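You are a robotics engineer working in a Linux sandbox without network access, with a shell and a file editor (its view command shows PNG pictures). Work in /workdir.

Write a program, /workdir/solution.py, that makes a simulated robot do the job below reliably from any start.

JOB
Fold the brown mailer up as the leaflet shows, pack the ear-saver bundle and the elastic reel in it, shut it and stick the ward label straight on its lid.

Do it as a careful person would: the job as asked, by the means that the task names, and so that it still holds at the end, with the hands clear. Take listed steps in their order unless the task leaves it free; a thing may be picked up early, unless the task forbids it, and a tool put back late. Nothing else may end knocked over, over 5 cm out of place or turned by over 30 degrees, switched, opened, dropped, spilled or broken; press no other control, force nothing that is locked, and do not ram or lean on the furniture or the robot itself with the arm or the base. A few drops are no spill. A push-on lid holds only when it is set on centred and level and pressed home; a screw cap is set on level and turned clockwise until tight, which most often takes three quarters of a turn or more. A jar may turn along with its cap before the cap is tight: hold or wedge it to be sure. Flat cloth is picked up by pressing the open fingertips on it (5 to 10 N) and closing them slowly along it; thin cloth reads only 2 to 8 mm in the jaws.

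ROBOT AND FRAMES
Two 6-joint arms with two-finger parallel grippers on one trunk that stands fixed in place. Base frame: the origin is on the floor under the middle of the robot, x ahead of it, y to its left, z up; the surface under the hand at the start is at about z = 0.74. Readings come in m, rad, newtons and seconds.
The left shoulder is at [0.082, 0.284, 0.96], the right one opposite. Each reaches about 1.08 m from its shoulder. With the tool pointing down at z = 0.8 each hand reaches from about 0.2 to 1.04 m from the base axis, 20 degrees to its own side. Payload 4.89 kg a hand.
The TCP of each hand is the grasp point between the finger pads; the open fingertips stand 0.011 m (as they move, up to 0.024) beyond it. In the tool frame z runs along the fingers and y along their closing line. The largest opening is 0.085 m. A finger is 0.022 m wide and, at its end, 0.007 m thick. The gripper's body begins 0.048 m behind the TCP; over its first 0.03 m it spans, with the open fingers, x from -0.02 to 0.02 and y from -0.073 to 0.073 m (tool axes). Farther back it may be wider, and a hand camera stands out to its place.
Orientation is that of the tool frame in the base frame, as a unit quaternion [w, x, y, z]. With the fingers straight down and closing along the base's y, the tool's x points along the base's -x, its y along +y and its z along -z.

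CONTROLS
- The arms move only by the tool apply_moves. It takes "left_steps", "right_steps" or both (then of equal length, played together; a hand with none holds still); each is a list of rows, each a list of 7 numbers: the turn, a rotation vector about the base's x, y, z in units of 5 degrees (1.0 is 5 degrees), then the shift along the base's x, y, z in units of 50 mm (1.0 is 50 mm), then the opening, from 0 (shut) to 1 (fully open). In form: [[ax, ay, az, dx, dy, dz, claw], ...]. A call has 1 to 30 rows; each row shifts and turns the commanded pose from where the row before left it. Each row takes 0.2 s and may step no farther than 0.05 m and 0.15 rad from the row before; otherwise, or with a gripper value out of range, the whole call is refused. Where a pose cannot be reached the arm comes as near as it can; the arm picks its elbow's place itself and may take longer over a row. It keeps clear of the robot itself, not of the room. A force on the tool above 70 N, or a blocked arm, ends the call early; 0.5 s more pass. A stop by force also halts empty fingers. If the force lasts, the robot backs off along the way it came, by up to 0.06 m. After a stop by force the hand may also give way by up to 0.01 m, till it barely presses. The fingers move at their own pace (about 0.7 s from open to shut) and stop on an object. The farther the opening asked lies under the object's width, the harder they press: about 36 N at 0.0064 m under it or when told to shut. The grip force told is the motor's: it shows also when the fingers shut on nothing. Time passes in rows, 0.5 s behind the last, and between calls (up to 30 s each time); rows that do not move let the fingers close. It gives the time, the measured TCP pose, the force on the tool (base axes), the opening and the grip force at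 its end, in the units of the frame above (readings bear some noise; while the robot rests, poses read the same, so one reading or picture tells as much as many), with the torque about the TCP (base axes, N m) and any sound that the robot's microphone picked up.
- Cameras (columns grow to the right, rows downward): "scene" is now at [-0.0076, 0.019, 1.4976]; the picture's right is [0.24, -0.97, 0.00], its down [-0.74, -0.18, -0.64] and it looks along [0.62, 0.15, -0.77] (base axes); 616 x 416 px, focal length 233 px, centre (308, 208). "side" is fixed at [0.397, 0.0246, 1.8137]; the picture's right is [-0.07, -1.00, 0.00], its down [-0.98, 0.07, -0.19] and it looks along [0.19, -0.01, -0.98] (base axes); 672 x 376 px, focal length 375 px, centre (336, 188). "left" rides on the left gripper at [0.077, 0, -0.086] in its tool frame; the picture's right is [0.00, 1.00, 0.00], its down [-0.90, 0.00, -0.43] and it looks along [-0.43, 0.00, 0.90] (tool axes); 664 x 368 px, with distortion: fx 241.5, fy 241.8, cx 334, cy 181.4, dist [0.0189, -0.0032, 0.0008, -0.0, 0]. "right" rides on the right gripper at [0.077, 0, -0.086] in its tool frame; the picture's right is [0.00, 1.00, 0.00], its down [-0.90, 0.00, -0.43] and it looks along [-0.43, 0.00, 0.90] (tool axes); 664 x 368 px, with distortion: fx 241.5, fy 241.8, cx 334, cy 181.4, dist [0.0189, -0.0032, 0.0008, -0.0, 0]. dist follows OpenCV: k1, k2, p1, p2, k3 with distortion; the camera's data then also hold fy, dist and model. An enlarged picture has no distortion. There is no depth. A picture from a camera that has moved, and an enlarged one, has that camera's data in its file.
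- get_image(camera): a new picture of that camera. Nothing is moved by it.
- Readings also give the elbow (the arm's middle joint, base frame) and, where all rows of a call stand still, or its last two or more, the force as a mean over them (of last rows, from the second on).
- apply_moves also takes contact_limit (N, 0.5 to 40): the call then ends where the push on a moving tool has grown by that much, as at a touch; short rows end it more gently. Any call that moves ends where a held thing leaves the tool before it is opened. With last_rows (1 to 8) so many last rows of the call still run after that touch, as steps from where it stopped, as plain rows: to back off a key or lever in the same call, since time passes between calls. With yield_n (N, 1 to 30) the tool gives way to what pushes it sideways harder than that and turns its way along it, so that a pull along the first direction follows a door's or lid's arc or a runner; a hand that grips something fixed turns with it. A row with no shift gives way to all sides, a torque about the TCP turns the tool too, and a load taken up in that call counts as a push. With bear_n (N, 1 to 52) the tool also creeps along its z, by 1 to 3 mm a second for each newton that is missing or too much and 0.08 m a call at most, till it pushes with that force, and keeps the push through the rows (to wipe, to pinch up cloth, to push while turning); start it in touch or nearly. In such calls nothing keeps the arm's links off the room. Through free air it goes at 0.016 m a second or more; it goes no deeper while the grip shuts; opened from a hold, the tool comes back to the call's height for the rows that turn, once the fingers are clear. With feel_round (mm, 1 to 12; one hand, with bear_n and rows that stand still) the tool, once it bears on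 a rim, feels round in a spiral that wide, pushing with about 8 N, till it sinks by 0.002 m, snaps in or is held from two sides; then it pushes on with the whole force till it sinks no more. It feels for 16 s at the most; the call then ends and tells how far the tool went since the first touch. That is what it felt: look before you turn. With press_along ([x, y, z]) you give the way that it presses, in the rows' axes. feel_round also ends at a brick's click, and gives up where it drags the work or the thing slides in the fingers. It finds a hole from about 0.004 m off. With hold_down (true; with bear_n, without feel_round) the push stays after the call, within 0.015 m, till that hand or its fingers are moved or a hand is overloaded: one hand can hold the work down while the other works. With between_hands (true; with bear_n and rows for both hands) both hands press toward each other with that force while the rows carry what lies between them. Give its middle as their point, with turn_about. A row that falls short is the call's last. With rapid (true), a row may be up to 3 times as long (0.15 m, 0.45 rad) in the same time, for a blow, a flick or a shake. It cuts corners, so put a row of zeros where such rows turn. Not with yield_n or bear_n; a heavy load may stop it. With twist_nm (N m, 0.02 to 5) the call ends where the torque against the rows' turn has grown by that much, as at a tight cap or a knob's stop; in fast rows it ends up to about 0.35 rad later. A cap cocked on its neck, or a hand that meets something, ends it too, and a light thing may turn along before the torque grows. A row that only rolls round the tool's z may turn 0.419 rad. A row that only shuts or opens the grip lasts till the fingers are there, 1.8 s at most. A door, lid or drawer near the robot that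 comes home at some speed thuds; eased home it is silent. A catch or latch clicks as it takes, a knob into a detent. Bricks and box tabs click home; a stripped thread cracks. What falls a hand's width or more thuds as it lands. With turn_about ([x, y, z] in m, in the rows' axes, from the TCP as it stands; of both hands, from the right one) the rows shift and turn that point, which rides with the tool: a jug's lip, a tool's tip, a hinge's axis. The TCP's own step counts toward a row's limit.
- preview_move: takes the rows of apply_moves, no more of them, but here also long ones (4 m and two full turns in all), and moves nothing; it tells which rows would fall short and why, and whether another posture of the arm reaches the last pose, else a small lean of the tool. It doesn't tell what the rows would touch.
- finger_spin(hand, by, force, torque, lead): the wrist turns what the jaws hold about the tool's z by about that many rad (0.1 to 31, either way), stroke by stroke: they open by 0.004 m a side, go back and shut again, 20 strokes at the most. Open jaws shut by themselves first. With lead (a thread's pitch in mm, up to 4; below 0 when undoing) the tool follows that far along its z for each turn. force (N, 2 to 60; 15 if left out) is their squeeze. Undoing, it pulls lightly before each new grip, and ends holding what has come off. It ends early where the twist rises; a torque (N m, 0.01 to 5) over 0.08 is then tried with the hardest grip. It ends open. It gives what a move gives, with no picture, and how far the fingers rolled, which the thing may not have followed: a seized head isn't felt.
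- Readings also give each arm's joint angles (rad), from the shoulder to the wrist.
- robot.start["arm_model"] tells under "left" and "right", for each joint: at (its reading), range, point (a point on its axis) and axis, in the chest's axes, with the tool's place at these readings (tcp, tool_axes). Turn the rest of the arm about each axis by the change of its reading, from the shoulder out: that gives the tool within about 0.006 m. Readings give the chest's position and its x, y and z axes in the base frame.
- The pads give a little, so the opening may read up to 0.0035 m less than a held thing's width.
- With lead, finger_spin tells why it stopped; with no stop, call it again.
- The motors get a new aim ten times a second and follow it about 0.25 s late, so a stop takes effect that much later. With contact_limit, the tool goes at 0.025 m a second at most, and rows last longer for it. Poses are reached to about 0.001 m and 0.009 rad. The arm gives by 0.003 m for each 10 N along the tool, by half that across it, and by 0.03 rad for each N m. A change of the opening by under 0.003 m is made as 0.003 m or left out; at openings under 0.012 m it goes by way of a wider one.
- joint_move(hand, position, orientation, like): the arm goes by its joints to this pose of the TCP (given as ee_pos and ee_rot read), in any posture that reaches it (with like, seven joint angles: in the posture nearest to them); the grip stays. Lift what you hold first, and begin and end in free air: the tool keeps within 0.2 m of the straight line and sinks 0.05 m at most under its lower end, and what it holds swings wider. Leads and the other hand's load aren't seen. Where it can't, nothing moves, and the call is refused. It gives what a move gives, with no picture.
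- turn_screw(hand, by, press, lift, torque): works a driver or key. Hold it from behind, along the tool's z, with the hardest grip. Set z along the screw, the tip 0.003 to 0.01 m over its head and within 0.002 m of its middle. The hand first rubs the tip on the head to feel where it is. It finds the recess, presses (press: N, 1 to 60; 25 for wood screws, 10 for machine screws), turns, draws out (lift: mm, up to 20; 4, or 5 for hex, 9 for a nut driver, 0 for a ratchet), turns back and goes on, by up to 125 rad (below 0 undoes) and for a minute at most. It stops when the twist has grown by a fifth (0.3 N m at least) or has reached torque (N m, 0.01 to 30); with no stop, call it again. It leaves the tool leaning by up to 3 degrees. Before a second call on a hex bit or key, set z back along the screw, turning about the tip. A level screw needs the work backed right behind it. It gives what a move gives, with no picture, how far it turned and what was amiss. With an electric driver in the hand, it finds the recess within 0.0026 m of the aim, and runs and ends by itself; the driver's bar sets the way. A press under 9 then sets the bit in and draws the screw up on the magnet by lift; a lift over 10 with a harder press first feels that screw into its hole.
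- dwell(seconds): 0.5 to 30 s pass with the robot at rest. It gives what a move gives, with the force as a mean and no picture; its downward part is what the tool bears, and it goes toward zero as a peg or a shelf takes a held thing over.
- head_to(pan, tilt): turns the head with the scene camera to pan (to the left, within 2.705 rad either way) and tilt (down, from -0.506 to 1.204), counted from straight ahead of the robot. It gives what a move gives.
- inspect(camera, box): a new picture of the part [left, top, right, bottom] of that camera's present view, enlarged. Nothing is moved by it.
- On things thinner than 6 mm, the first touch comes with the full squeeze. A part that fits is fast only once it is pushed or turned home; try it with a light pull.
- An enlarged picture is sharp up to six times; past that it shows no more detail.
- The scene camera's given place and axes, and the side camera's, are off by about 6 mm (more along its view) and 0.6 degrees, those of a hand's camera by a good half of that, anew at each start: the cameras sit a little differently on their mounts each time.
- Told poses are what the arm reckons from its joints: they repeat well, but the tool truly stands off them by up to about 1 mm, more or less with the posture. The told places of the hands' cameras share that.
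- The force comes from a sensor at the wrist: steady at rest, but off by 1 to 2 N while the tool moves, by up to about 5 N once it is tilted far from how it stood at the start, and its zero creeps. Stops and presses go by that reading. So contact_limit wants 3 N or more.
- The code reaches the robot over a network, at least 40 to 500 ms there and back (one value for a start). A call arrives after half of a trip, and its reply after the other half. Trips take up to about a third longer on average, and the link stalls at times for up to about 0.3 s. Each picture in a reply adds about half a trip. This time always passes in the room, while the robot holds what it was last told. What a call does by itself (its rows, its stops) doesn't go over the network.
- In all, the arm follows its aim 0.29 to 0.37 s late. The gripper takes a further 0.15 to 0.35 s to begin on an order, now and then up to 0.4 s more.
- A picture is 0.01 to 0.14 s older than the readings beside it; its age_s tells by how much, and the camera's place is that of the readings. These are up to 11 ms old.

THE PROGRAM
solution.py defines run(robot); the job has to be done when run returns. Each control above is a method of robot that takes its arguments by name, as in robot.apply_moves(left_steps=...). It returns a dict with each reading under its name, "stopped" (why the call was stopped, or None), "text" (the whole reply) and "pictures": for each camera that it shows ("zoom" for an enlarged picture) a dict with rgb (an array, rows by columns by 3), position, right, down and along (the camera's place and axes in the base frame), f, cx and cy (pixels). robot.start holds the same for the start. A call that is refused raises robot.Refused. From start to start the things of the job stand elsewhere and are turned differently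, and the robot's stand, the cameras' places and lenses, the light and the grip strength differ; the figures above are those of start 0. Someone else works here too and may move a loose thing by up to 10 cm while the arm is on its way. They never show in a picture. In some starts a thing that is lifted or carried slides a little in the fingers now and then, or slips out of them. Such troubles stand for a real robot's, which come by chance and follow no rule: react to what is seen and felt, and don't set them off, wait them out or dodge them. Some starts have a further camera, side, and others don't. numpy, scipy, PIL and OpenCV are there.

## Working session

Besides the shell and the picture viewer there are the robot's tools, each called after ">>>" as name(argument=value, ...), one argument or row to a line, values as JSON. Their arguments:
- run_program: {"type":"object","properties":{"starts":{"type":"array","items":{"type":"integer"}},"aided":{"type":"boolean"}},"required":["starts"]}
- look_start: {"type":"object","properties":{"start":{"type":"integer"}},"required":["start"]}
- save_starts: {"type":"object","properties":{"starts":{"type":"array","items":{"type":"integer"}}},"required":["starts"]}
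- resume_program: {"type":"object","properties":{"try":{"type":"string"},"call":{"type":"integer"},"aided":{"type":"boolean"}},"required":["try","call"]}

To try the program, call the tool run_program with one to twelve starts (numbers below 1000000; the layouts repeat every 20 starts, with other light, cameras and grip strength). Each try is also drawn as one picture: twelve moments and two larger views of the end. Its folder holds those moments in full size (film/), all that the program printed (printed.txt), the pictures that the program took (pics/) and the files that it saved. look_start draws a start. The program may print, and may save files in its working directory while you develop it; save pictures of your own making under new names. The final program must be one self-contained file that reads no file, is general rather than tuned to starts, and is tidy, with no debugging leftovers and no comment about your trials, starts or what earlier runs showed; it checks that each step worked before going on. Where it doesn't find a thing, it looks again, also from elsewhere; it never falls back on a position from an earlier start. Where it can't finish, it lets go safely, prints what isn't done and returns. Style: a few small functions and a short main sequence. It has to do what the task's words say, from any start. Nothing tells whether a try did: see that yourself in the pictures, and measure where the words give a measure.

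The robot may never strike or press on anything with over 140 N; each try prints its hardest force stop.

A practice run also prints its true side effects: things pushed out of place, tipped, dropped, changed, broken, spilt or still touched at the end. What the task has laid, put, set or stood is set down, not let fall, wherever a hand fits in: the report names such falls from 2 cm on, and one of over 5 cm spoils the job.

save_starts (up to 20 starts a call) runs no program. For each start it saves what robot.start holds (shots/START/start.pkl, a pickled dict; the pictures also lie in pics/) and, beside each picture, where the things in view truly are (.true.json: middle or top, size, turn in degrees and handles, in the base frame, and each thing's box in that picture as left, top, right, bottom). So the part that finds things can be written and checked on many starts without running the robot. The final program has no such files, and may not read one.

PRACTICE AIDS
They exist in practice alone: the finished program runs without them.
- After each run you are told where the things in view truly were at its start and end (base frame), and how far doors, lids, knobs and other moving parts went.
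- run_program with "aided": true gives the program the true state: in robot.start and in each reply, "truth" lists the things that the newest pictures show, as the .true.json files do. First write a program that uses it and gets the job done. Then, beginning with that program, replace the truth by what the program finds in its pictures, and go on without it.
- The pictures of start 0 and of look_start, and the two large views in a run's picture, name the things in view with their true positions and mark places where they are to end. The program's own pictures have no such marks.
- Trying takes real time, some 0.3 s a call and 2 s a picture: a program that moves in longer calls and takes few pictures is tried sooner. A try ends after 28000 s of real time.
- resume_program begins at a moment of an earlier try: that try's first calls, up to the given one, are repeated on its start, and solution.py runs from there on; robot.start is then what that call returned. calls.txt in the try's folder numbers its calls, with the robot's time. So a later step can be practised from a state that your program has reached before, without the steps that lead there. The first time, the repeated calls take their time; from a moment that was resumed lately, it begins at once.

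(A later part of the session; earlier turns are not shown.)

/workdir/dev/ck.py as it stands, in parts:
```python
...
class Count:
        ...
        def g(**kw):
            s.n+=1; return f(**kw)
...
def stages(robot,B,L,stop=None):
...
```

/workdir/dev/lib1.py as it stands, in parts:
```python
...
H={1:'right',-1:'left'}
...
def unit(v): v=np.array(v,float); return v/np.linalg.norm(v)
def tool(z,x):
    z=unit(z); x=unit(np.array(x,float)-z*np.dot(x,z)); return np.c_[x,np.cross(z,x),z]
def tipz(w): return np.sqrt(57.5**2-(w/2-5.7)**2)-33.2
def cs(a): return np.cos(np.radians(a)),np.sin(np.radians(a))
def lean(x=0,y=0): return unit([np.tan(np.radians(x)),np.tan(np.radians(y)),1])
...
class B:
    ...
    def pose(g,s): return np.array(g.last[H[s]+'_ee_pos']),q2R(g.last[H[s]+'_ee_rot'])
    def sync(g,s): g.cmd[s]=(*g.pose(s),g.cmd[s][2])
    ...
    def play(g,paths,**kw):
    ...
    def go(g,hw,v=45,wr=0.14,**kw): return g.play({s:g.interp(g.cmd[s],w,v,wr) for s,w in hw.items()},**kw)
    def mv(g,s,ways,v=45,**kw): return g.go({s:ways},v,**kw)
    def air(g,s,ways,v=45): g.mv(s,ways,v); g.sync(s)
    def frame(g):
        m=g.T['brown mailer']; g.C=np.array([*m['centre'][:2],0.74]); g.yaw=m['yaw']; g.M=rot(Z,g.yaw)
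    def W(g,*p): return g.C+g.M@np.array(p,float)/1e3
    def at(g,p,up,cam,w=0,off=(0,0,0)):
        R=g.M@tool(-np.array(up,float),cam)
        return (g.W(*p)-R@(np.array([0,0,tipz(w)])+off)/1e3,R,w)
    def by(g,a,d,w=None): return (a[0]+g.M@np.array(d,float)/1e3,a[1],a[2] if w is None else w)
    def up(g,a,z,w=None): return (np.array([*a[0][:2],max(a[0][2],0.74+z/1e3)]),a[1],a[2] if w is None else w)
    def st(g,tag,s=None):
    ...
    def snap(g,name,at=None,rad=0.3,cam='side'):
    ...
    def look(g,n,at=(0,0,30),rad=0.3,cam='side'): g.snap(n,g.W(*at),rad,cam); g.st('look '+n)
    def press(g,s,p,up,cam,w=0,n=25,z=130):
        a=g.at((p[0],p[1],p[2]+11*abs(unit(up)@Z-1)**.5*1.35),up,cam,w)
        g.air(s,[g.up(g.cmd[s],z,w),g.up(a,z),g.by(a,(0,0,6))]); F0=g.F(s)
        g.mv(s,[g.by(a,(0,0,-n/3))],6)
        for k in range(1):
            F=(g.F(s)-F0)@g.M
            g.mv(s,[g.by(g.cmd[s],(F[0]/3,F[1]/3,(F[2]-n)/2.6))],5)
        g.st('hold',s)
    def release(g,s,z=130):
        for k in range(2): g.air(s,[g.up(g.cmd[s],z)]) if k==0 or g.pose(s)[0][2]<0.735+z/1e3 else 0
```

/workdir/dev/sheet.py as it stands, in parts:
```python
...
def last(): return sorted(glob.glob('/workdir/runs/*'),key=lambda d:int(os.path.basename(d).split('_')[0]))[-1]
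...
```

>>> run_program(
  starts=[5,25,45],
  aided=true,
)

```text
start 5: the program ran to its end; ended at 41 s after 25 calls; force stops 0; side effects: sp mailer is still touched; picture: runs/018_start5/film.png
truly, at the start (base frame, m): brown mailer middle [0.598, -0.018, 0.741], turned -62.0 degrees; ear-saver bundle middle [0.405, 0.177, 0.749], turned -76.0 degrees; brown mailer inside top [0.602, -0.016, 0.743], turned -62.0 degrees; elastic reel middle [0.499, 0.27, 0.749], turned 144.0 degrees; ward label middle [0.895, -0.205, 0.815], turned -66.0 degrees; brown mailer right front ear middle [0.581, -0.169, 0.741], turned to -0.0 degrees (shut 90.0, open 0.0); brown mailer right outer wall middle [0.662, -0.137, 0.741], turned to -0.0 degrees (shut 90.0, open 0.0); brown mailer right wall top middle [0.678, -0.168, 0.741], turned to 0.0 degrees (shut 90.0, open 0.0); brown mailer right inner wall middle [0.694, -0.198, 0.741], turned to 0.0 degrees (shut 90.0, open 0.0); brown mailer front wall middle [0.521, -0.06, 0.741], turned to 0.0 degrees (shut 90.0, open 0.0); brown mailer right back ear middle [0.734, -0.088, 0.741], turned to 0.0 degrees (shut 90.0, open 0.0); brown mailer back wall middle [0.676, 0.023, 0.741], turned to -0.0 degrees (shut 90.0, open 0.0); brown mailer right lid wing middle [0.807, -0.038, 0.741], turned to 0.0 degrees (shut 90.0, open 0.0); brown mailer left inner wall middle [0.502, 0.162, 0.741], turned to 0.0 degrees (shut 90.0, open 0.0); small stock carton middle [0.7, 0.544, 0.785], turned -45.0 degrees; brown mailer left front ear middle [0.463, 0.051, 0.741], turned to -0.0 degrees (shut 90.0, open 0.0)
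truly, at the end (base frame, m): brown mailer middle [0.599, -0.018, 0.741], turned -62.0 degrees; ear-saver bundle middle [0.405, 0.177, 0.749], turned -76.0 degrees; brown mailer inside top [0.602, -0.017, 0.743], turned -62.0 degrees; elastic reel middle [0.499, 0.27, 0.749], turned 144.0 degrees; ward label middle [0.895, -0.205, 0.815], turned -66.0 degrees; brown mailer left outer wall middle [0.535, 0.101, 0.742], turned to 0.0 degrees (shut 90.0, open 0.0); brown mailer front wall middle [0.521, -0.06, 0.742], turned to 0.0 degrees (shut 90.0, open 0.0); brown mailer left wall top middle [0.519, 0.132, 0.742], turned to -0.0 degrees (shut 90.0, open 0.0); brown mailer left back ear middle [0.617, 0.133, 0.742], turned to 0.0 degrees (shut 90.0, open 0.0); brown mailer left front ear middle [0.464, 0.051, 0.742], turned to 0.0 degrees (shut 90.0, open 0.0); brown mailer back wall middle [0.677, 0.023, 0.741], turned to 0.0 degrees (shut 90.0, open 0.0); brown mailer left inner wall middle [0.503, 0.162, 0.742], turned to -0.0 degrees (shut 90.0, open 0.0); brown mailer right front ear middle [0.581, -0.169, 0.742], turned to -0.0 degrees (shut 90.0, open 0.0); brown mailer left lid wing middle [0.699, 0.165, 0.741], turned to 0.0 degrees (shut 90.0, open 0.0); brown mailer lid middle [0.753, 0.064, 0.741], turned to -0.0 degrees (shut 90.0, open 0.0); brown mailer right outer wall middle [0.662, -0.138, 0.742], turned to 0.0 degrees (shut 90.0, open 0.0)
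truly, parts that move: brown mailer right front ear turns from 90 (shut) to 0 (open) degrees: -0 at the start, -0 to -0 on the way, -0 at the end; brown mailer right outer wall turns from 90 (shut) to 0 (open) degrees: -0 at the start, -0 to -0 on the way, 0 at the end; brown mailer right wall top turns from 90 (shut) to 0 (open) degrees: 0 at the start, 0 to 0 on the way, 0 at the end; brown mailer right inner wall turns from 90 (shut) to 0 (open) degrees: 0 at the start, 0 to 0 on the way, 0 at the end; brown mailer front wall turns from 90 (shut) to 0 (open) degrees: 0 at the start, 0 to 0 on the way, 0 at the end; brown mailer right back ear turns from 90 (shut) to 0 (open) degrees: 0 at the start, 0 to 0 on the way, -0 at the end; brown mailer back wall turns from 90 (shut) to 0 (open) degrees: -0 at the start, -0 to -0 on the way, 0 at the end; brown mailer right lid wing turns from 90 (shut) to 0 (open) degrees: 0 at the start, 0 to 0 on the way, 0 at the end

start 25: the program ran to its end; ended at 26 s after 15 calls; force stops 0; side effects: sp mailer is still touched; picture: runs/018_start25/film.png
truly, at the start (base frame, m): brown mailer middle [0.598, -0.018, 0.741], turned -62.0 degrees; ear-saver bundle middle [0.405, 0.177, 0.749], turned -76.0 degrees; brown mailer inside top [0.602, -0.016, 0.743], turned -62.0 degrees; elastic reel middle [0.499, 0.27, 0.749], turned 144.0 degrees; ward label middle [0.895, -0.205, 0.815], turned -66.0 degrees; brown mailer right inner wall middle [0.694, -0.198, 0.741], turned to 0.0 degrees (shut 90.0, open 0.0); brown mailer right wall top middle [0.678, -0.168, 0.741], turned to 0.0 degrees (shut 90.0, open 0.0); small stock carton middle [0.7, 0.545, 0.785], turned -45.0 degrees; brown mailer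 right outer wall middle [0.662, -0.137, 0.741], turned to -0.0 degrees (shut 90.0, open 0.0); brown mailer right front ear middle [0.581, -0.169, 0.741], turned to -0.0 degrees (shut 90.0, open 0.0); brown mailer right back ear middle [0.734, -0.087, 0.741], turned to 0.0 degrees (shut 90.0, open 0.0); brown mailer left lid wing middle [0.698, 0.166, 0.741], turned to 0.0 degrees (shut 90.0, open 0.0); label feeder middle [0.939, -0.185, 0.777], turned -66.0 degrees; brown mailer left back ear middle [0.616, 0.133, 0.741], turned to 0.0 degrees (shut 90.0, open 0.0); leaflet middle [0.937, 0.219, 0.873], turned -47.0 degrees; brown mailer left inner wall middle [0.502, 0.162, 0.741], turned to 0.0 degrees (shut 90.0, open 0.0)
truly, at the end (base frame, m): brown mailer middle [0.599, -0.018, 0.741], turned -62.0 degrees; ear-saver bundle middle [0.405, 0.177, 0.749], turned -76.0 degrees; brown mailer inside top [0.603, -0.017, 0.743], turned -62.0 degrees; elastic reel middle [0.499, 0.27, 0.749], turned 144.0 degrees; ward label middle [0.895, -0.205, 0.815], turned -66.0 degrees; brown mailer right outer wall middle [0.662, -0.138, 0.741], turned to 0.0 degrees (shut 90.0, open 0.0); brown mailer back wall middle [0.677, 0.022, 0.741], turned to 0.0 degrees (shut 90.0, open 0.0); brown mailer front wall middle [0.521, -0.059, 0.742], turned to 0.0 degrees (shut 90.0, open 0.0); brown mailer right back ear middle [0.734, -0.089, 0.741], turned to 0.0 degrees (shut 90.0, open 0.0); brown mailer right front ear middle [0.58, -0.169, 0.742], turned to 0.0 degrees (shut 90.0, open 0.0); brown mailer right wall top middle [0.678, -0.169, 0.742], turned to -0.0 degrees (shut 90.0, open 0.0); brown mailer left lid wing middle [0.701, 0.165, 0.742], turned to 0.4 degrees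 (shut 90.0, open 0.0); brown mailer right inner wall middle [0.694, -0.199, 0.742], turned to -0.0 degrees (shut 90.0, open 0.0); brown mailer left back ear middle [0.618, 0.132, 0.742], turned to 0.0 degrees (shut 90.0, open 0.0); brown mailer lid middle [0.754, 0.062, 0.742], turned to 0.4 degrees (shut 90.0, open 0.0); brown mailer right lid wing middle [0.808, -0.039, 0.742], turned to -0.1 degrees (shut 90.0, open 0.0)
truly, parts that move: brown mailer right inner wall turns from 90 (shut) to 0 (open) degrees: 0 at the start, 0 to 0 on the way, -0 at the end; brown mailer right wall top turns from 90 (shut) to 0 (open) degrees: 0 at the start, 0 to 0 on the way, -0 at the end; brown mailer right outer wall turns from 90 (shut) to 0 (open) degrees: -0 at the start, -0 to -0 on the way, 0 at the end; brown mailer right front ear turns from 90 (shut) to 0 (open) degrees: -0 at the start, -0 to -0 on the way, 0 at the end; brown mailer right back ear turns from 90 (shut) to 0 (open) degrees: 0 at the start, 0 to 0 on the way, 0 at the end; brown mailer left lid wing turns from 90 (shut) to 0 (open) degrees: 0 at the start, 0 to 0.4 on the way, 0.4 at the end; brown mailer left back ear turns from 90 (shut) to 0 (open) degrees: 0 at the start, 0 to 0 on the way, 0 at the end; brown mailer left inner wall turns from 90 (shut) to 0 (open) degrees: 0 at the start, 0 to 0 on the way, 0 at the end

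start 45: the program ran to its end; ended at 29 s after 15 calls; force stops 0; side effects: sp mailer is still touched; picture: runs/018_start45/film.png
truly, at the start (base frame, m): brown mailer middle [0.598, -0.018, 0.741], turned -62.0 degrees; ear-saver bundle middle [0.405, 0.177, 0.749], turned -76.0 degrees; brown mailer inside top [0.602, -0.016, 0.743], turned -62.0 degrees; elastic reel middle [0.499, 0.27, 0.749], turned 144.0 degrees; ward label middle [0.895, -0.205, 0.815], turned -66.0 degrees; brown mailer left inner wall middle [0.502, 0.162, 0.741], turned to 0.0 degrees (shut 90.0, open 0.0); brown mailer right front ear middle [0.581, -0.169, 0.741], turned to -0.0 degrees (shut 90.0, open 0.0); brown mailer left back ear middle [0.616, 0.133, 0.741], turned to 0.0 degrees (shut 90.0, open 0.0); brown mailer left lid wing middle [0.699, 0.166, 0.741], turned to 0.0 degrees (shut 90.0, open 0.0); brown mailer left wall top middle [0.519, 0.132, 0.741], turned to 0.0 degrees (shut 90.0, open 0.0); brown mailer right wall top middle [0.678, -0.168, 0.741], turned to 0.0 degrees (shut 90.0, open 0.0); brown mailer right inner wall middle [0.694, -0.198, 0.741], turned to 0.0 degrees (shut 90.0, open 0.0); brown mailer right outer wall middle [0.662, -0.137, 0.741], turned to -0.0 degrees (shut 90.0, open 0.0); brown mailer left outer wall middle [0.535, 0.101, 0.741], turned to -0.0 degrees (shut 90.0, open 0.0); small stock carton middle [0.7, 0.544, 0.785], turned -45.0 degrees; brown mailer front wall middle [0.521, -0.06, 0.741], turned to 0.0 degrees (shut 90.0, open 0.0)
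truly, at the end (base frame, m): brown mailer middle [0.599, -0.019, 0.741], turned -63.0 degrees; ear-saver bundle middle [0.405, 0.177, 0.749], turned -76.0 degrees; brown mailer inside top [0.602, -0.017, 0.743], turned -63.0 degrees; elastic reel middle [0.499, 0.27, 0.749], turned 144.0 degrees; ward label middle [0.895, -0.205, 0.815], turned -66.0 degrees; brown mailer right outer wall middle [0.661, -0.139, 0.742], turned to 0.1 degrees (shut 90.0, open 0.0); brown mailer back wall middle [0.677, 0.021, 0.741], turned to 0.0 degrees (shut 90.0, open 0.0); brown mailer front wall middle [0.521, -0.06, 0.742], turned to 0.1 degrees (shut 90.0, open 0.0); brown mailer right back ear middle [0.733, -0.09, 0.742], turned to 0.0 degrees (shut 90.0, open 0.0); brown mailer right front ear middle [0.579, -0.17, 0.742], turned to 0.0 degrees (shut 90.0, open 0.0); brown mailer left lid wing middle [0.701, 0.163, 0.742], turned to 0.9 degrees (shut 90.0, open 0.0); brown mailer right wall top middle [0.677, -0.17, 0.742], turned to -0.0 degrees (shut 90.0, open 0.0); brown mailer left back ear middle [0.618, 0.132, 0.742], turned to 0.0 degrees (shut 90.0, open 0.0); brown mailer right inner wall middle [0.693, -0.201, 0.742], turned to -0.0 degrees (shut 90.0, open 0.0); brown mailer lid middle [0.754, 0.061, 0.742], turned to 0.4 degrees (shut 90.0, open 0.0); brown mailer right lid wing middle [0.807, -0.041, 0.742], turned to -0.1 degrees (shut 90.0, open 0.0)
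truly, parts that move: brown mailer left inner wall turns from 90 (shut) to 0 (open) degrees: 0 at the start, 0 to 0 on the way, 0 at the end; brown mailer right front ear turns from 90 (shut) to 0 (open) degrees: -0 at the start, -0 to -0 on the way, 0 at the end; brown mailer left back ear turns from 90 (shut) to 0 (open) degrees: 0 at the start, 0 to 0 on the way, 0 at the end; brown mailer left lid wing turns from 90 (shut) to 0 (open) degrees: 0 at the start, 0 to 0.9 on the way, 0.9 at the end; brown mailer left wall top turns from 90 (shut) to 0 (open) degrees: 0 at the start, 0 to 0 on the way, 0 at the end; brown mailer right wall top turns from 90 (shut) to 0 (open) degrees: 0 at the start, 0 to 0 on the way, -0 at the end; brown mailer right inner wall turns from 90 (shut) to 0 (open) degrees: 0 at the start, 0 to 0 on the way, -0 at the end; brown mailer right outer wall turns from 90 (shut) to 0 (open) degrees: -0 at the start, -0 to 0.1 on the way, 0.1 at the end
```

```bash
cd /workdir; dev/lg
```

```text
## 018_start25
hold tip[44.9 5.5 3.9] e[-0.1 1.3 13.7] F[-3.2 -3.7 30.4] w0 O[0.0 -0.1 0.3]  box(0 0 1 0 0)
look a   box(0 0 1 0 0)
bear tip[-97.4 235.7 0.2] e[0.0 0.0 0.0] F[-4.8 4.2 6.3] w0 O[-2.8 -3.7 30.1]  box(0 1 1 0 0)
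look b   box(0 1 1 0 0)
10 tip[-95.9 232.1 26.6] e[0.0 0.0 0.0] F[-7.3 6.3 0.5] w0 O[-1.7 -4.2 30.3] bw=6 l=4 box(0 1 1 0 0)
20 tip[-92.4 220.8 55.8] e[0.0 0.0 0.0] F[0.0 -0.4 0.0] w0 O[-1.2 -3.8 30.3] tf=-1 box(0 1 1 0 0)
30 tip[-82.1 200.5 77.9] e[0.0 0.0 0.0] F[-0.0 -0.4 -0.2] w0 O[-1.6 -3.6 30.2] tf=-1 box(0 1 1 0 0)
40 tip[-71.3 174.7 96.5] e[0.0 0.0 0.0] F[-0.2 -0.9 0.7] w0 O[-1.2 -3.7 30.3] tf=-1 box(0 1 1 0 0)
look c   box(0 1 1 0 0)
== x call 15 t=25.9 wall=58
## 018_start45
hold tip[44.9 5.3 4.3] e[0.3 1.7 13.0] F[-1.4 -2.4 28.8] w0 O[0.0 0.4 0.1]  box(0 0 1 0 0)
look a   box(0 0 1 0 0)
bear tip[-96.2 234.8 -0.2] e[0.0 0.0 0.0] F[-6.7 5.1 6.5] w0 O[-1.1 -2.2 28.3]  box(0 1 1 0 0)
look b   box(0 1 1 0 0)
10 tip[-94.5 231.3 26.3] e[0.0 0.0 0.0] F[-8.6 9.6 0.8] w0 O[0.5 -4.0 28.5] bw=6 l=5 box(1 0 1 0 0)
20 tip[-90.7 218.9 54.6] e[0.0 0.0 0.0] F[-0.4 0.7 0.4] w0 O[1.3 -3.7 28.0] llw=1 tf=-1 box(1 0 1 -1 0)
30 tip[-77.3 195.9 75.5] e[0.0 0.0 0.0] F[-0.5 0.6 0.6] w0 O[0.8 -4.0 28.3] llw=1 tf=-1 box(1 0 1 -1 0)
40 tip[-64.8 170.4 93.1] e[0.0 0.0 0.0] F[-0.5 1.3 0.8] w0 O[0.8 -3.9 28.0] llw=1 tf=-1 box(1 0 1 -1 0)
look c  llw=1 box(1 0 1 -1 0)
== x call 15 t=28.6 wall=67
## 018_start5
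hold tip[-74.9 10.1 2.3] e[0.6 0.8 12.0] F[-2.3 -3.4 26.4] w0 O[-0.2 -0.7 -0.1]  box(0 1 1 0 0)
look a   box(0 1 1 0 0)
STOP stopped in row 3 (right hand): the force on the tool changed by as much as was asked; the 
probe 35 0 tip[35.0 -135.8 -0.1] e[0.0 0.0 0.0] F[0.7 1.1 1.8] w0 O[-1.0 -1.0 2.4]  box(0 1 1 0 0)
STOP stopped in row 3 (right hand): the force on the tool changed by as much as was asked; the 
probe 0 0 tip[2.1 -138.3 -0.1] e[0.0 0.0 0.0] F[-0.4 0.0 1.3] w0 O[-0.8 0.1 0.8]  box(0 1 1 0 0)
STOP stopped in row 3 (right hand): the force on the tool changed by as much as was asked; the 
probe 4 0 tip[3.5 -136.4 -0.1] e[0.0 0.0 0.0] F[-0.2 1.3 3.0] w0 O[-1.0 -0.7 0.5]  box(0 1 1 0 0)
STOP stopped in row 2 (right hand): the force on the tool changed by as much as was asked; the 
in tip[3.0 -136.7 0.1] e[0.0 0.0 0.0] F[-0.1 0.6 1.8] w0 O[-0.8 -0.7 0.9]  box(0 1 1 0 0)
spread tip[3.1 -136.9 0.3] e[0.1 -0.2 0.1] F[0.2 -0.3 0.7] w25 O[-0.9 -0.6 0.7]  box(0 1 1 0 0)
0.025 0.0
look b   box(0 1 1 0 0)
6 tip[0.2 -136.5 7.2] e[0.2 -0.2 -0.0] F[0.3 -0.9 0.1] w25 O[-0.9 -0.3 0.8]  box(0 1 1 0 0)
12 tip[-0.5 -135.4 14.1] e[-0.5 -0.3 -0.3] F[0.3 -0.4 0.3] w25 O[-0.6 -0.6 0.5]  box(0 1 1 0 0)
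18 tip[-0.3 -132.9 21.1] e[-0.3 0.3 -0.3] F[0.2 -0.0 -0.2] w25 O[-0.8 -0.6 0.9]  box(0 1 1 0 0)
26 tip[0.4 -130.0 29.9] e[0.3 -0.4 -0.4] F[0.0 0.1 -0.1] w25 O[-0.7 -0.4 0.8]  box(0 1 1 0 0)
36 tip[-0.2 -123.2 39.8] e[-0.3 0.2 -0.8] F[0.1 -0.5 0.1] w25 O[-0.5 -0.5 0.8]  box(0 1 1 0 0)
== x call 25 t=41.2 wall=79
```

```bash
cd /workdir; cat > dev/f5.py <<'E'
FR=(0,-1,0)
def vec(g,v): return list(map(float,g.M@unit(v)))
def tip(g,s):
    p,R=g.pose(s); return (p+R[:,2]*tipz(g.last[H[s]+'_width']*1e3)/1e3-g.C)@g.M*1e3
def rel(g,s,dy):
    t=tip(g,s); b,l=g.T['back wall']['now'],g.T['lid']['now']
    h=np.array([56.5+63*cs(b)[0],1.5+63*cs(b)[1]]); c,k=cs(b+l); d=np.array([t[1]+dy,t[2]])-h
    F=g.F(s)@g.M; g.p(f'b{b:.1f} l{l:.1f} x{t[0]:.1f} r{d@[c,k]:.1f} h{d@[-k,c]:.1f} F {F[0]:.1f} {F[1]:.1f} {F[2]:.1f}')
    return b
def lift(g,s,y,n,f,t):
    n=unit(n)
    def P(a,dz=0,back=0):
        c,k=cs(a); return g.at(np.array([s*(88+6.5),56.5+y*c+11,y*k+dz])+n*back,Z,FR)
    g.air(s,[g.up(g.cmd[s],90,0),P(0,70,12),P(0,7,12)]); g.mv(s,[P(0,-2,12),P(0,-2,11.9),P(0,-2,4)],4)
    g.play({s:[g.cmd[s]]*10},bear_n=f,press_along=vec(g,-n-Z*0.2)); g.snap('',g.W(0,150,30),0.2); g.p(g.seen); rel(g,s,-11)
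    for a in range(2,34,2):
        off=g.cmd[s][0]-P(a-2)[0]; c,k=cs(a)
        g.play({s:[(P(b)[0]+off,*P(b)[1:]) for b in(a-1,a)]},bear_n=f,press_along=vec(g,(-n[0],-n[1]*c,-n[1]*k)))
        if rel(g,s,-11)<1 and a>6: break
    g.air(s,[g.by(g.cmd[s],(s*80,10,0))],15); rel(g,s,0)
def x(g):
    s=-1; g.frame(); g.press(-s,(-s*45,5,3),lean(-s*15,-8),FR,n=36)
    lift(g,s,165,(s*0.75,0.66,0),12,0)
    lift(g,s,180,(s,0,0),6,0)
    g.release(-s); g.frame(); g.press(-s,(-s*80,10,3),lean(-s*22),FR,n=30); g.look('a',(0,-110,0),0.04)
    P=lambda x,y,z=-1.5,w=0:g.at((x,y,z),Z,FR,w)
    g.air(s,[P(-150,0,130),P(-35,-140,70),P(-35,-140,7)]); g.mv(s,[P(-35,-140),P(-35,-139.9)],4)
    for x in(-35,0,4,8):
        g.mv(s,[P(x,-138)],8)
        for y in(-128,-124,-120,-116):
            g.mv(s,[P(x,y)],3); t=tip(g,s); F=g.F(s)@g.M; g.p(x,y,t.round(1),F.round(1))
            if F[1]<-6: break
        g.mv(s,[P(x,-138)],8)
def run(robot):
    stages(robot,B,[('x',x)])
E
cd dev; ./mk lib1.py ck.py f5.py
```

```text
(no output)
```

>>> run_program(
  starts=[5],
  aided=true,
)

```text
start 5: the program ran to its end; ended at 88 s after 52 calls; force stops 0; side effects: sp mailer is still touched; picture: runs/019_start5/film.png
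truly, at the start (base frame, m): brown mailer middle [0.598, -0.018, 0.741], turned -62.0 degrees; ear-saver bundle middle [0.405, 0.177, 0.749], turned -76.0 degrees; brown mailer inside top [0.602, -0.016, 0.743], turned -62.0 degrees; elastic reel middle [0.499, 0.27, 0.749], turned 144.0 degrees; ward label middle [0.895, -0.205, 0.815], turned -66.0 degrees; brown mailer right front ear middle [0.581, -0.169, 0.741], turned to -0.0 degrees (shut 90.0, open 0.0); brown mailer right outer wall middle [0.662, -0.137, 0.741], turned to -0.0 degrees (shut 90.0, open 0.0); brown mailer right wall top middle [0.678, -0.168, 0.741], turned to 0.0 degrees (shut 90.0, open 0.0); brown mailer right inner wall middle [0.694, -0.198, 0.741], turned to 0.0 degrees (shut 90.0, open 0.0); brown mailer front wall middle [0.521, -0.06, 0.741], turned to 0.0 degrees (shut 90.0, open 0.0); brown mailer right back ear middle [0.734, -0.088, 0.741], turned to 0.0 degrees (shut 90.0, open 0.0); brown mailer back wall middle [0.676, 0.023, 0.741], turned to -0.0 degrees (shut 90.0, open 0.0); brown mailer right lid wing middle [0.807, -0.038, 0.741], turned to 0.0 degrees (shut 90.0, open 0.0); brown mailer left inner wall middle [0.502, 0.162, 0.741], turned to 0.0 degrees (shut 90.0, open 0.0); small stock carton middle [0.7, 0.544, 0.785], turned -45.0 degrees; brown mailer left front ear middle [0.463, 0.051, 0.741], turned to -0.0 degrees (shut 90.0, open 0.0)
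truly, at the end (base frame, m): brown mailer middle [0.601, -0.018, 0.741], turned -63.0 degrees; ear-saver bundle middle [0.405, 0.177, 0.749], turned -76.0 degrees; brown mailer inside top [0.604, -0.017, 0.743], turned -63.0 degrees; elastic reel middle [0.499, 0.27, 0.749], turned 144.0 degrees; ward label middle [0.895, -0.205, 0.815], turned -66.0 degrees; brown mailer right outer wall middle [0.661, -0.139, 0.742], turned to 0.1 degrees (shut 90.0, open 0.0); brown mailer front wall middle [0.522, -0.058, 0.742], turned to 0.0 degrees (shut 90.0, open 0.0); brown mailer right wall top middle [0.677, -0.17, 0.742], turned to -0.0 degrees (shut 90.0, open 0.0); brown mailer right back ear middle [0.734, -0.091, 0.742], turned to 0.0 degrees (shut 90.0, open 0.0); brown mailer right front ear middle [0.579, -0.169, 0.742], turned to 0.0 degrees (shut 90.0, open 0.0); brown mailer right inner wall middle [0.692, -0.201, 0.742], turned to -0.0 degrees (shut 90.0, open 0.0); brown mailer back wall middle [0.68, 0.021, 0.742], turned to 0.5 degrees (shut 90.0, open 0.0); brown mailer left front ear middle [0.467, 0.054, 0.742], turned to 0.0 degrees (shut 90.0, open 0.0); brown mailer right lid wing middle [0.809, -0.043, 0.742], turned to -0.0 degrees (shut 90.0, open 0.0); brown mailer lid middle [0.757, 0.06, 0.742], turned to -0.5 degrees (shut 90.0, open 0.0); brown mailer left outer wall middle [0.54, 0.102, 0.742], turned to 0.0 degrees (shut 90.0, open 0.0)
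truly, parts that move: brown mailer right front ear turns from 90 (shut) to 0 (open) degrees: -0 at the start, -0 to -0 on the way, 0 at the end; brown mailer right outer wall turns from 90 (shut) to 0 (open) degrees: -0 at the start, -0 to 0.1 on the way, 0.1 at the end; brown mailer right wall top turns from 90 (shut) to 0 (open) degrees: 0 at the start, 0 to 0 on the way, -0 at the end; brown mailer right inner wall turns from 90 (shut) to 0 (open) degrees: 0 at the start, 0 to 0 on the way, -0 at the end; brown mailer front wall turns from 90 (shut) to 0 (open) degrees: 0 at the start, 0 to 0.1 on the way, 0 at the end; brown mailer right back ear turns from 90 (shut) to 0 (open) degrees: 0 at the start, 0 to 0 on the way, 0 at the end; brown mailer back wall turns from 90 (shut) to 0 (open) degrees: -0 at the start, -0 to 9.9 on the way, 0.5 at the end; brown mailer right lid wing turns from 90 (shut) to 0 (open) degrees: 0 at the start, 0 to 0 on the way, -0 at the end
```

```bash
cd /workdir; dev/lg
```

```text
## 019_start5
hold tip[45.0 5.3 3.9] e[0.3 1.4 15.7] F[-2.1 -2.4 32.9] w0 O[-0.1 0.0 -0.1]  box(0 0 1 0 0)
['brown mailer', 'ear-saver bundle', 'inside', 'elastic reel', 'ward label', 'left lid wing', 'right outer wall', 'tuck flap', 'back wall', 'front wall', 'right back ear', 'lid', 'right front ear', 'right wall top', 'left back ear', 'right inner wall']
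b0.0 l-0.0 x-96.7 r104.5 h-2.2 F -7.7 5.1 4.2
b1.2 l0.0 x-96.1 r103.5 h-2.2 F -7.1 5.7 -0.6
b2.5 l1.2 x-95.7 r103.6 h-2.5 F -8.0 8.8 -0.4
b3.7 l2.3 x-95.3 r103.4 h-2.2 F -8.7 8.7 -0.3
b5.1 l3.5 x-94.8 r103.1 h-2.5 F -9.0 8.7 -0.2
b6.5 l4.5 x-94.9 r103.1 h-2.4 F -8.1 10.0 -0.2
b8.1 l4.5 x-94.9 r103.1 h-2.2 F -8.0 10.6 0.0
b9.1 l6.3 x-95.0 r102.9 h-1.5 F -9.0 9.5 -0.1
b9.9 l7.9 x-94.9 r102.8 h-0.9 F -7.3 11.1 0.7
b0.8 l-0.8 x-91.0 r91.4 h45.6 F -0.3 -0.1 0.6
b0.8 l-0.8 x-171.7 r113.3 h45.5 F 0.6 -0.2 0.0
['brown mailer', 'ear-saver bundle', 'inside', 'elastic reel', 'ward label', 'left lid wing', 'right outer wall', 'tuck flap', 'back wall', 'front wall', 'right back ear', 'right front ear', 'right wall top', 'lid', 'right inner wall', 'left back ear']
b0.8 l-0.8 x-95.9 r118.0 h-3.2 F -2.7 -0.5 4.6
b0.8 l-0.8 x-94.5 r117.2 h0.0 F -0.0 0.1 -0.2
b0.8 l-0.8 x-91.3 r117.3 h6.7 F -0.4 0.1 -0.4
b0.7 l-0.8 x-87.7 r116.4 h13.3 F -0.2 0.1 0.0
b0.7 l-0.8 x-84.4 r115.5 h19.8 F -0.2 -0.2 0.0
b0.7 l-0.8 x-165.0 r136.7 h19.5 F 0.1 -0.2 0.0
hold tip[80.2 9.8 2.7] e[0.9 1.4 11.4] F[-1.0 -4.6 27.7] w0 O[-0.2 -0.4 -0.1] bw=1 tf=-1 box(0 0 1 0 0)
look a  bw=1 tf=-1 box(0 0 1 0 0)
-35 -128 [ -35.9 -130.3   -0.9] [-1.5 -6.7  3.5]
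0 -128 [  -0.6 -128.5   -0.8] [-0.6 -1.8  2.9]
0 -124 [  -0.5 -124.3   -0.8] [-0.3 -1.9  2.3]
0 -120 [  -0.1 -121.    -0.7] [ 0.3 -3.5  2.3]
0 -116 [  -0.6 -119.7   -0.7] [-1.  -9.7  3.4]
4 -128 [   3.4 -128.6   -0.9] [-1.4 -1.4  2.8]
4 -124 [   3.4 -124.6   -1.1] [-1.4 -3.1  2.6]
4 -120 [   3.2 -123.1   -0.9] [ -2.5 -10.5   3.6]
8 -128 [   7.5 -128.8   -0.9] [-0.9 -4.   2.9]
8 -124 [   7.  -128.2   -0.6] [ -1.1 -11.8   4.5]
== x call 52 t=88.0 wall=240
```

```bash
cd /workdir
cat > dev/f6.py <<'E'
FR=(0,-1,0)
def notch(g,s,hy,a,w=20,dz=0,back=0):
    r=hy+119.3-5; c,k=cs(a); return g.at((0,hy-r*c-11-back,r*k+dz),Z,FR,w)
def wing_at(g,s,a,hy=56.5,x=122,L=50,gap=0):
    r=182-hy; c,k=cs(a); o=11*k+(8.5+(146-122)*.84)*max(c,0)+5*max(-c,0)+1.5+gap
    return g.at((s*x,hy+r*c+o*k,max(6.5,1.5+r*k-o*c)),lean(s*L),FR)
def first(g,s=1):
    g.frame(); g.press(-s,(-s*45,90,3),lean(-s*15,5),FR,n=20); g.look('a',(0,0,0),0.2)
    N=lambda *a,**k:notch(g,s,*a,**k)
    g.air(s,[g.up(g.cmd[s],90,0),N(0,0,0,70,3),N(0,0,0,7,3)])
    g.mv(s,[N(0,0,0,-1,3),N(0,0,0,-1,2.9),N(0,0,0,-1)],4); g.st('in',s)
    g.play({s:[N(0,0,20,-1)]*3}); g.st('spread',s); g.p(g.last[H[s]+'_width'],g.last[H[s]+'_grasp_force'])
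    for A in((3,6,10,14,18),(22,26,30),(35,40,45,50)):
        g.mv(s,[N(56.5,a,dz=-1) for a in A],15); g.st(A[-1],s)
    g.look('a1',(0,0,50),0.2)
    g.mv(s,[N(56.5,a,dz=-1) for a in(42,34,26,18,10,3)],25); g.st('down',s)
    g.mv(-s,[g.by(g.cmd[-s],(0,0,15)),g.by(g.cmd[-s],(0,-25,55))],12); g.sync(-s); g.st('rel',s)
    g.press(-s,(-s*55,10,3),lean(-s*18,-5),FR,n=25,z=45)
    for A in((10,14,18,22),(27,32,38,44,50)):
        g.mv(s,[N(-56.5,a,dz=-1) for a in A],6); g.st(A[-1],s)
    g.mv(s,[N(-56.5,a,dz=-1) for a in(42,34,28)],8); g.play({s:[N(-56.5,28,0)]*3}); g.air(s,[g.by(g.cmd[s],(0,-25,10)),g.by(g.cmd[s],(0,-25,60))]); g.look('a2',(0,0,30),0.2)
def back(g,s=1):
    g.frame(); W=lambda *a,**k:wing_at(g,s,*a,**k)
    g.air(s,[g.at((s*200,-60,110),lean(s*25),FR),g.at((s*200,175,90),lean(s*50),FR),W(0,x=175)])
    g.mv(s,[W(0)],15); g.mv(s,[W(a) for a in(15,30,45,60,75)],25); g.st(75,s)
    g.release(-s,90); g.press(-s,(-s*203,0,3),lean(-s*20),FR,n=30,z=90)
    g.mv(s,[W(a) for a in(90,105,120,135,150,161)],25); g.look('b',(0,0,30),0.25)
    g.air(s,[W(a) for a in(150,135,120,105,90,75)]+[W(70,x=200)],30); g.look('b1',(0,0,30),0.25)
def front(g,s=1):
    g.release(-s,90); g.frame(); g.press(-s,(-s*45,26,3),lean(-s*15,-4),FR,n=30,z=110)
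    P=lambda y,z,L=0:g.at((s*70,y,z),lean(s*12,-L),FR)
    g.air(s,[g.at((s*200,-100,130),lean(s*20),FR),P(-145,70,20),P(-138,7,20)]); g.look('c',(0,-60,30),0.15)
    g.mv(s,[P(-126,8,20),P(-116,14,20),P(-106,22,18),P(-94,30,12),P(-80,38,6),P(-67,41)],10); g.st(92,s)
    g.mv(s,[P(-50,41),P(-34,33),P(-26,22),P(-24,13)],12); g.look('c1',(0,-60,30),0.15)
    g.air(s,[P(-26,30),P(-45,55),P(-75,75),P(-80,110)],20); g.look('c2',(0,-60,30),0.15)
def pinch_front(g,s):
    g.frame(); P=lambda z,w:g.at((s*45,-56.5,z),lean(s*14),(s,0,0),w)
    g.air(s,[g.by(P(34,60),(s*20,0,75)),P(34,60)]); b=P(34,3)
    g.play({s:[(b[0],b[1],0)]*2}); g.mv(s,[g.by(g.cmd[s],(0,0,-6))],4); g.st('pinch',s)
def ear(g,s,f,amax=160):
    def at(a,rho=32,gap=0):
        c,n=cs(a); d=np.array([s*c,-f*n,0]); N=np.array([s*n,f*c,0])
        up=unit((s*0.75,-f*0.2*max(0,a-60)/95,0.66)); R=tool(-up,FR)
        sup=11*abs(R[:,0]@N)+6.5*abs(R[:,1]@N)
        return g.at(np.array([s*100,f*56.5,16])+rho*d+(1.5+sup+gap)*N,up,FR)
    p0=at(0,gap=16)
    g.air(s,[g.by(p0,(s*60,0,50)),p0])
    g.mv(s,[at(a) for a in(0,10,20,32,45,60,75,90)],12); g.st(90,s)
    g.mv(s,[at(a) for a in np.linspace(105,amax,5)],12); g.st(amax,s)
    p=at(90,gap=12); g.air(s,[at(130),at(105),p,g.by(p,(s*90,0,50))],25); g.st('off',s)
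def ears(g,s):
    g.release(s,110); g.frame(); g.air(s,[g.at((s*200,-60,120),lean(s*45),FR)]); g.look('d',(s*100,0,30),0.12)
    ear(g,s,-1); ear(g,s,1); g.look('d%d'%s,(s*100,0,30),0.12)
def side(g,s,lift):
    g.frame(); hold=g.cmd[-s]
    def P(a,r=112,L=35):
        c,k=cs(a); o=7+max(0,(129-r)*np.tan(np.radians(90-L-a)))
        return g.at((s*(103.3+r*c+o*k),0,max(5,1.5+r*k-o*c)),lean(s*L),FR)
    g.go({s:[g.at((s*265,0,60),lean(s*35),FR),g.at((s*260,0,5),lean(s*35),FR)],-s:[g.by(hold,(0,0,lift))]},20); g.look('e',(s*150,0,30),0.14)
    g.mv(s,[P(0)],10); g.mv(-s,[hold],10); g.st('under',s)
    g.mv(s,[P(a) for a in(15,30,45,60,75,90)],22); g.st(90,s)
    YS=np.sign((g.M.T@g.cmd[s][1])[0,1])
    def Q(x,z,w,L=0): return g.at((s*x,0,z),lean(s*L),FR,w,off=(0,-s*YS*(w/2+3.2),0))
    g.mv(s,[Q(100,110,20,25),Q(85,104,42,12),Q(72,92,42)],10); g.st('top45',s)
    g.mv(s,[Q(64,80,42),Q(62,68,42)],8); g.look('e1',(s*100,0,40),0.12); g.st('top90',s)
    g.mv(s,[Q(62,50,42),Q(63,32,42)],6); g.look('e2',(s*100,0,40),0.12); g.st('down',s)
    g.mv(s,[Q(63+d,32,42-d) for d in(8,16,24,30)],4); g.st('in',s)
    g.play({s:[g.at((s*100,0,32),Z,FR,0)]*3}); g.look('e3',(s*100,0,40),0.12); g.st('pinch',s)
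def run(robot):
    stages(robot,B,[('first',first),('back',back),('front',front),('pinch',lambda g:pinch_front(g,1)),('earsL',lambda g:ears(g,-1)),('sideL',lambda g:side(g,-1,45))])
E
cd dev; ./mk lib1.py ck.py f6.py
```

```text
(no output)
```

>>> run_program(
  starts=[5],
  aided=true,
)

```text
start 5: the program ran to its end; ended at 46 s after 24 calls; force stops 1, the hardest at 70 N; side effects: sp mailer is still touched; sp label feed is still touched; sp label is still touched; picture: runs/020_start5/film.png
truly, at the start (base frame, m): brown mailer middle [0.598, -0.018, 0.741], turned -62.0 degrees; ear-saver bundle middle [0.405, 0.177, 0.749], turned -76.0 degrees; brown mailer inside top [0.602, -0.016, 0.743], turned -62.0 degrees; elastic reel middle [0.499, 0.27, 0.749], turned 144.0 degrees; ward label middle [0.895, -0.205, 0.815], turned -66.0 degrees; brown mailer right front ear middle [0.581, -0.169, 0.741], turned to -0.0 degrees (shut 90.0, open 0.0); brown mailer right outer wall middle [0.662, -0.137, 0.741], turned to -0.0 degrees (shut 90.0, open 0.0); brown mailer right wall top middle [0.678, -0.168, 0.741], turned to 0.0 degrees (shut 90.0, open 0.0); brown mailer right inner wall middle [0.694, -0.198, 0.741], turned to 0.0 degrees (shut 90.0, open 0.0); brown mailer front wall middle [0.521, -0.06, 0.741], turned to 0.0 degrees (shut 90.0, open 0.0); brown mailer right back ear middle [0.734, -0.088, 0.741], turned to 0.0 degrees (shut 90.0, open 0.0); brown mailer back wall middle [0.676, 0.023, 0.741], turned to -0.0 degrees (shut 90.0, open 0.0); brown mailer right lid wing middle [0.807, -0.038, 0.741], turned to 0.0 degrees (shut 90.0, open 0.0); brown mailer left inner wall middle [0.502, 0.162, 0.741], turned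 to 0.0 degrees (shut 90.0, open 0.0); small stock carton middle [0.7, 0.544, 0.785], turned -45.0 degrees; brown mailer left front ear middle [0.463, 0.051, 0.741], turned to -0.0 degrees (shut 90.0, open 0.0)
truly, at the end (base frame, m): brown mailer middle [0.599, -0.019, 0.741], turned -62.0 degrees; ear-saver bundle middle [0.405, 0.177, 0.749], turned -76.0 degrees; brown mailer inside top [0.603, -0.017, 0.743], turned -62.0 degrees; elastic reel middle [0.499, 0.27, 0.749], turned 144.0 degrees; ward label middle [0.895, -0.205, 0.815], turned -66.0 degrees; brown mailer left outer wall middle [0.535, 0.1, 0.742], turned to 0.3 degrees (shut 90.0, open 0.0); brown mailer left back ear middle [0.616, 0.133, 0.742], turned to 0.1 degrees (shut 90.0, open 0.0); brown mailer back wall middle [0.677, 0.023, 0.741], turned to 0.0 degrees (shut 90.0, open 0.0); brown mailer left wall top middle [0.518, 0.131, 0.742], turned to -0.0 degrees (shut 90.0, open 0.0); brown mailer left front ear middle [0.463, 0.05, 0.742], turned to 0.0 degrees (shut 90.0, open 0.0); label feeder middle [0.939, -0.186, 0.777], turned -66.0 degrees; brown mailer front wall middle [0.522, -0.06, 0.742], turned to 0.3 degrees (shut 90.0, open 0.0); brown mailer right lid wing middle [0.808, -0.037, 0.742], turned to 0.1 degrees (shut 90.0, open 0.0); brown mailer left inner wall middle [0.502, 0.161, 0.742], turned to -0.0 degrees (shut 90.0, open 0.0); brown mailer right back ear middle [0.734, -0.088, 0.742], turned to 0.0 degrees (shut 90.0, open 0.0); brown mailer left lid wing middle [0.698, 0.166, 0.742], turned to 0.2 degrees (shut 90.0, open 0.0)
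truly, parts that move: brown mailer right front ear turns from 90 (shut) to 0 (open) degrees: -0 at the start, -0 to -0 on the way, -0 at the end; brown mailer right outer wall turns from 90 (shut) to 0 (open) degrees: -0 at the start, -0 to -0 on the way, 0 at the end; brown mailer right wall top turns from 90 (shut) to 0 (open) degrees: 0 at the start, 0 to 0 on the way, 0 at the end; brown mailer right inner wall turns from 90 (shut) to 0 (open) degrees: 0 at the start, 0 to 0 on the way, 0 at the end; brown mailer front wall turns from 90 (shut) to 0 (open) degrees: 0 at the start, -0.1 to 0.4 on the way, 0.3 at the end; brown mailer right back ear turns from 90 (shut) to 0 (open) degrees: 0 at the start, 0 to 0 on the way, 0 at the end; brown mailer back wall turns from 90 (shut) to 0 (open) degrees: -0 at the start, -0 to -0 on the way, 0 at the end; brown mailer right lid wing turns from 90 (shut) to 0 (open) degrees: 0 at the start, 0 to 0.1 on the way, 0.1 at the end
```

```bash
cd /workdir; dev/lg
```

```text
## 020_start5
hold tip[-44.6 90.7 2.6] e[0.4 0.2 8.4] F[-4.2 -4.1 17.8] w0 O[-0.1 -0.4 0.6]  box(0 0 2 0 0)
look a   box(0 0 2 0 0)
in tip[0.5 -125.2 -0.0] e[0.5 0.1 1.0] F[0.4 -1.2 2.7] w0 O[-3.8 -4.0 17.8]  box(0 0 2 0 0)
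spread tip[0.3 -125.8 -0.9] e[0.3 -0.5 0.1] F[0.2 -1.0 1.1] w22 O[-3.7 -3.5 17.3]  box(0 1 2 0 0)
0.0218 0.1
18 tip[0.2 -117.0 52.1] e[0.2 -0.0 0.3] F[0.5 -0.5 0.0] w20 O[-3.4 -2.8 16.6]  box(0 1 2 0 0)
30 tip[0.2 -102.6 84.5] e[0.2 -0.2 0.1] F[0.4 -0.2 0.4] w20 O[-3.6 -2.9 17.3]  box(0 1 2 0 0)
50 tip[0.4 -64.1 129.7] e[0.4 0.2 -0.2] F[-0.1 -0.3 0.1] w20 O[-2.5 -1.6 17.4]  box(0 1 2 0 0)
look a1   box(0 1 2 0 0)
down tip[0.7 -124.8 7.9] e[0.7 0.2 -0.1] F[0.0 -0.6 0.9] w20 O[-2.5 -1.7 17.3]  box(0 1 2 0 0)
rel tip[0.6 -124.8 8.0] e[0.6 0.3 0.0] F[0.1 -0.3 0.6] w20 O[-0.2 -0.4 -0.1]  box(0 1 2 0 0)
hold tip[-54.6 9.7 2.9] e[0.9 0.2 9.6] F[-4.3 -0.8 22.3] w0 O[0.2 0.4 0.3]  box(0 1 1 0 0)
22 tip[0.8 -121.0 21.1] e[0.8 0.1 0.4] F[-0.1 -0.4 -0.2] w20 O[-3.9 -1.0 22.6]  box(1 0 1 0 0)
50 tip[0.4 -104.5 43.3] e[0.4 0.1 -0.0] F[-0.6 -0.9 0.0] w20 O[-3.7 -1.0 22.4]  box(1 0 1 0 0)
look a2   box(1 0 1 0 0)
== first call 23 t=42.5 wall=69
STOP stopped in row 14 (right hand): the force on the tool passed its limit at 70 N (the readin
in play if 'passed its limit' in r['stopped']: raise Short() ^^^^^^^^^^^^^ <run_path>.Short
```

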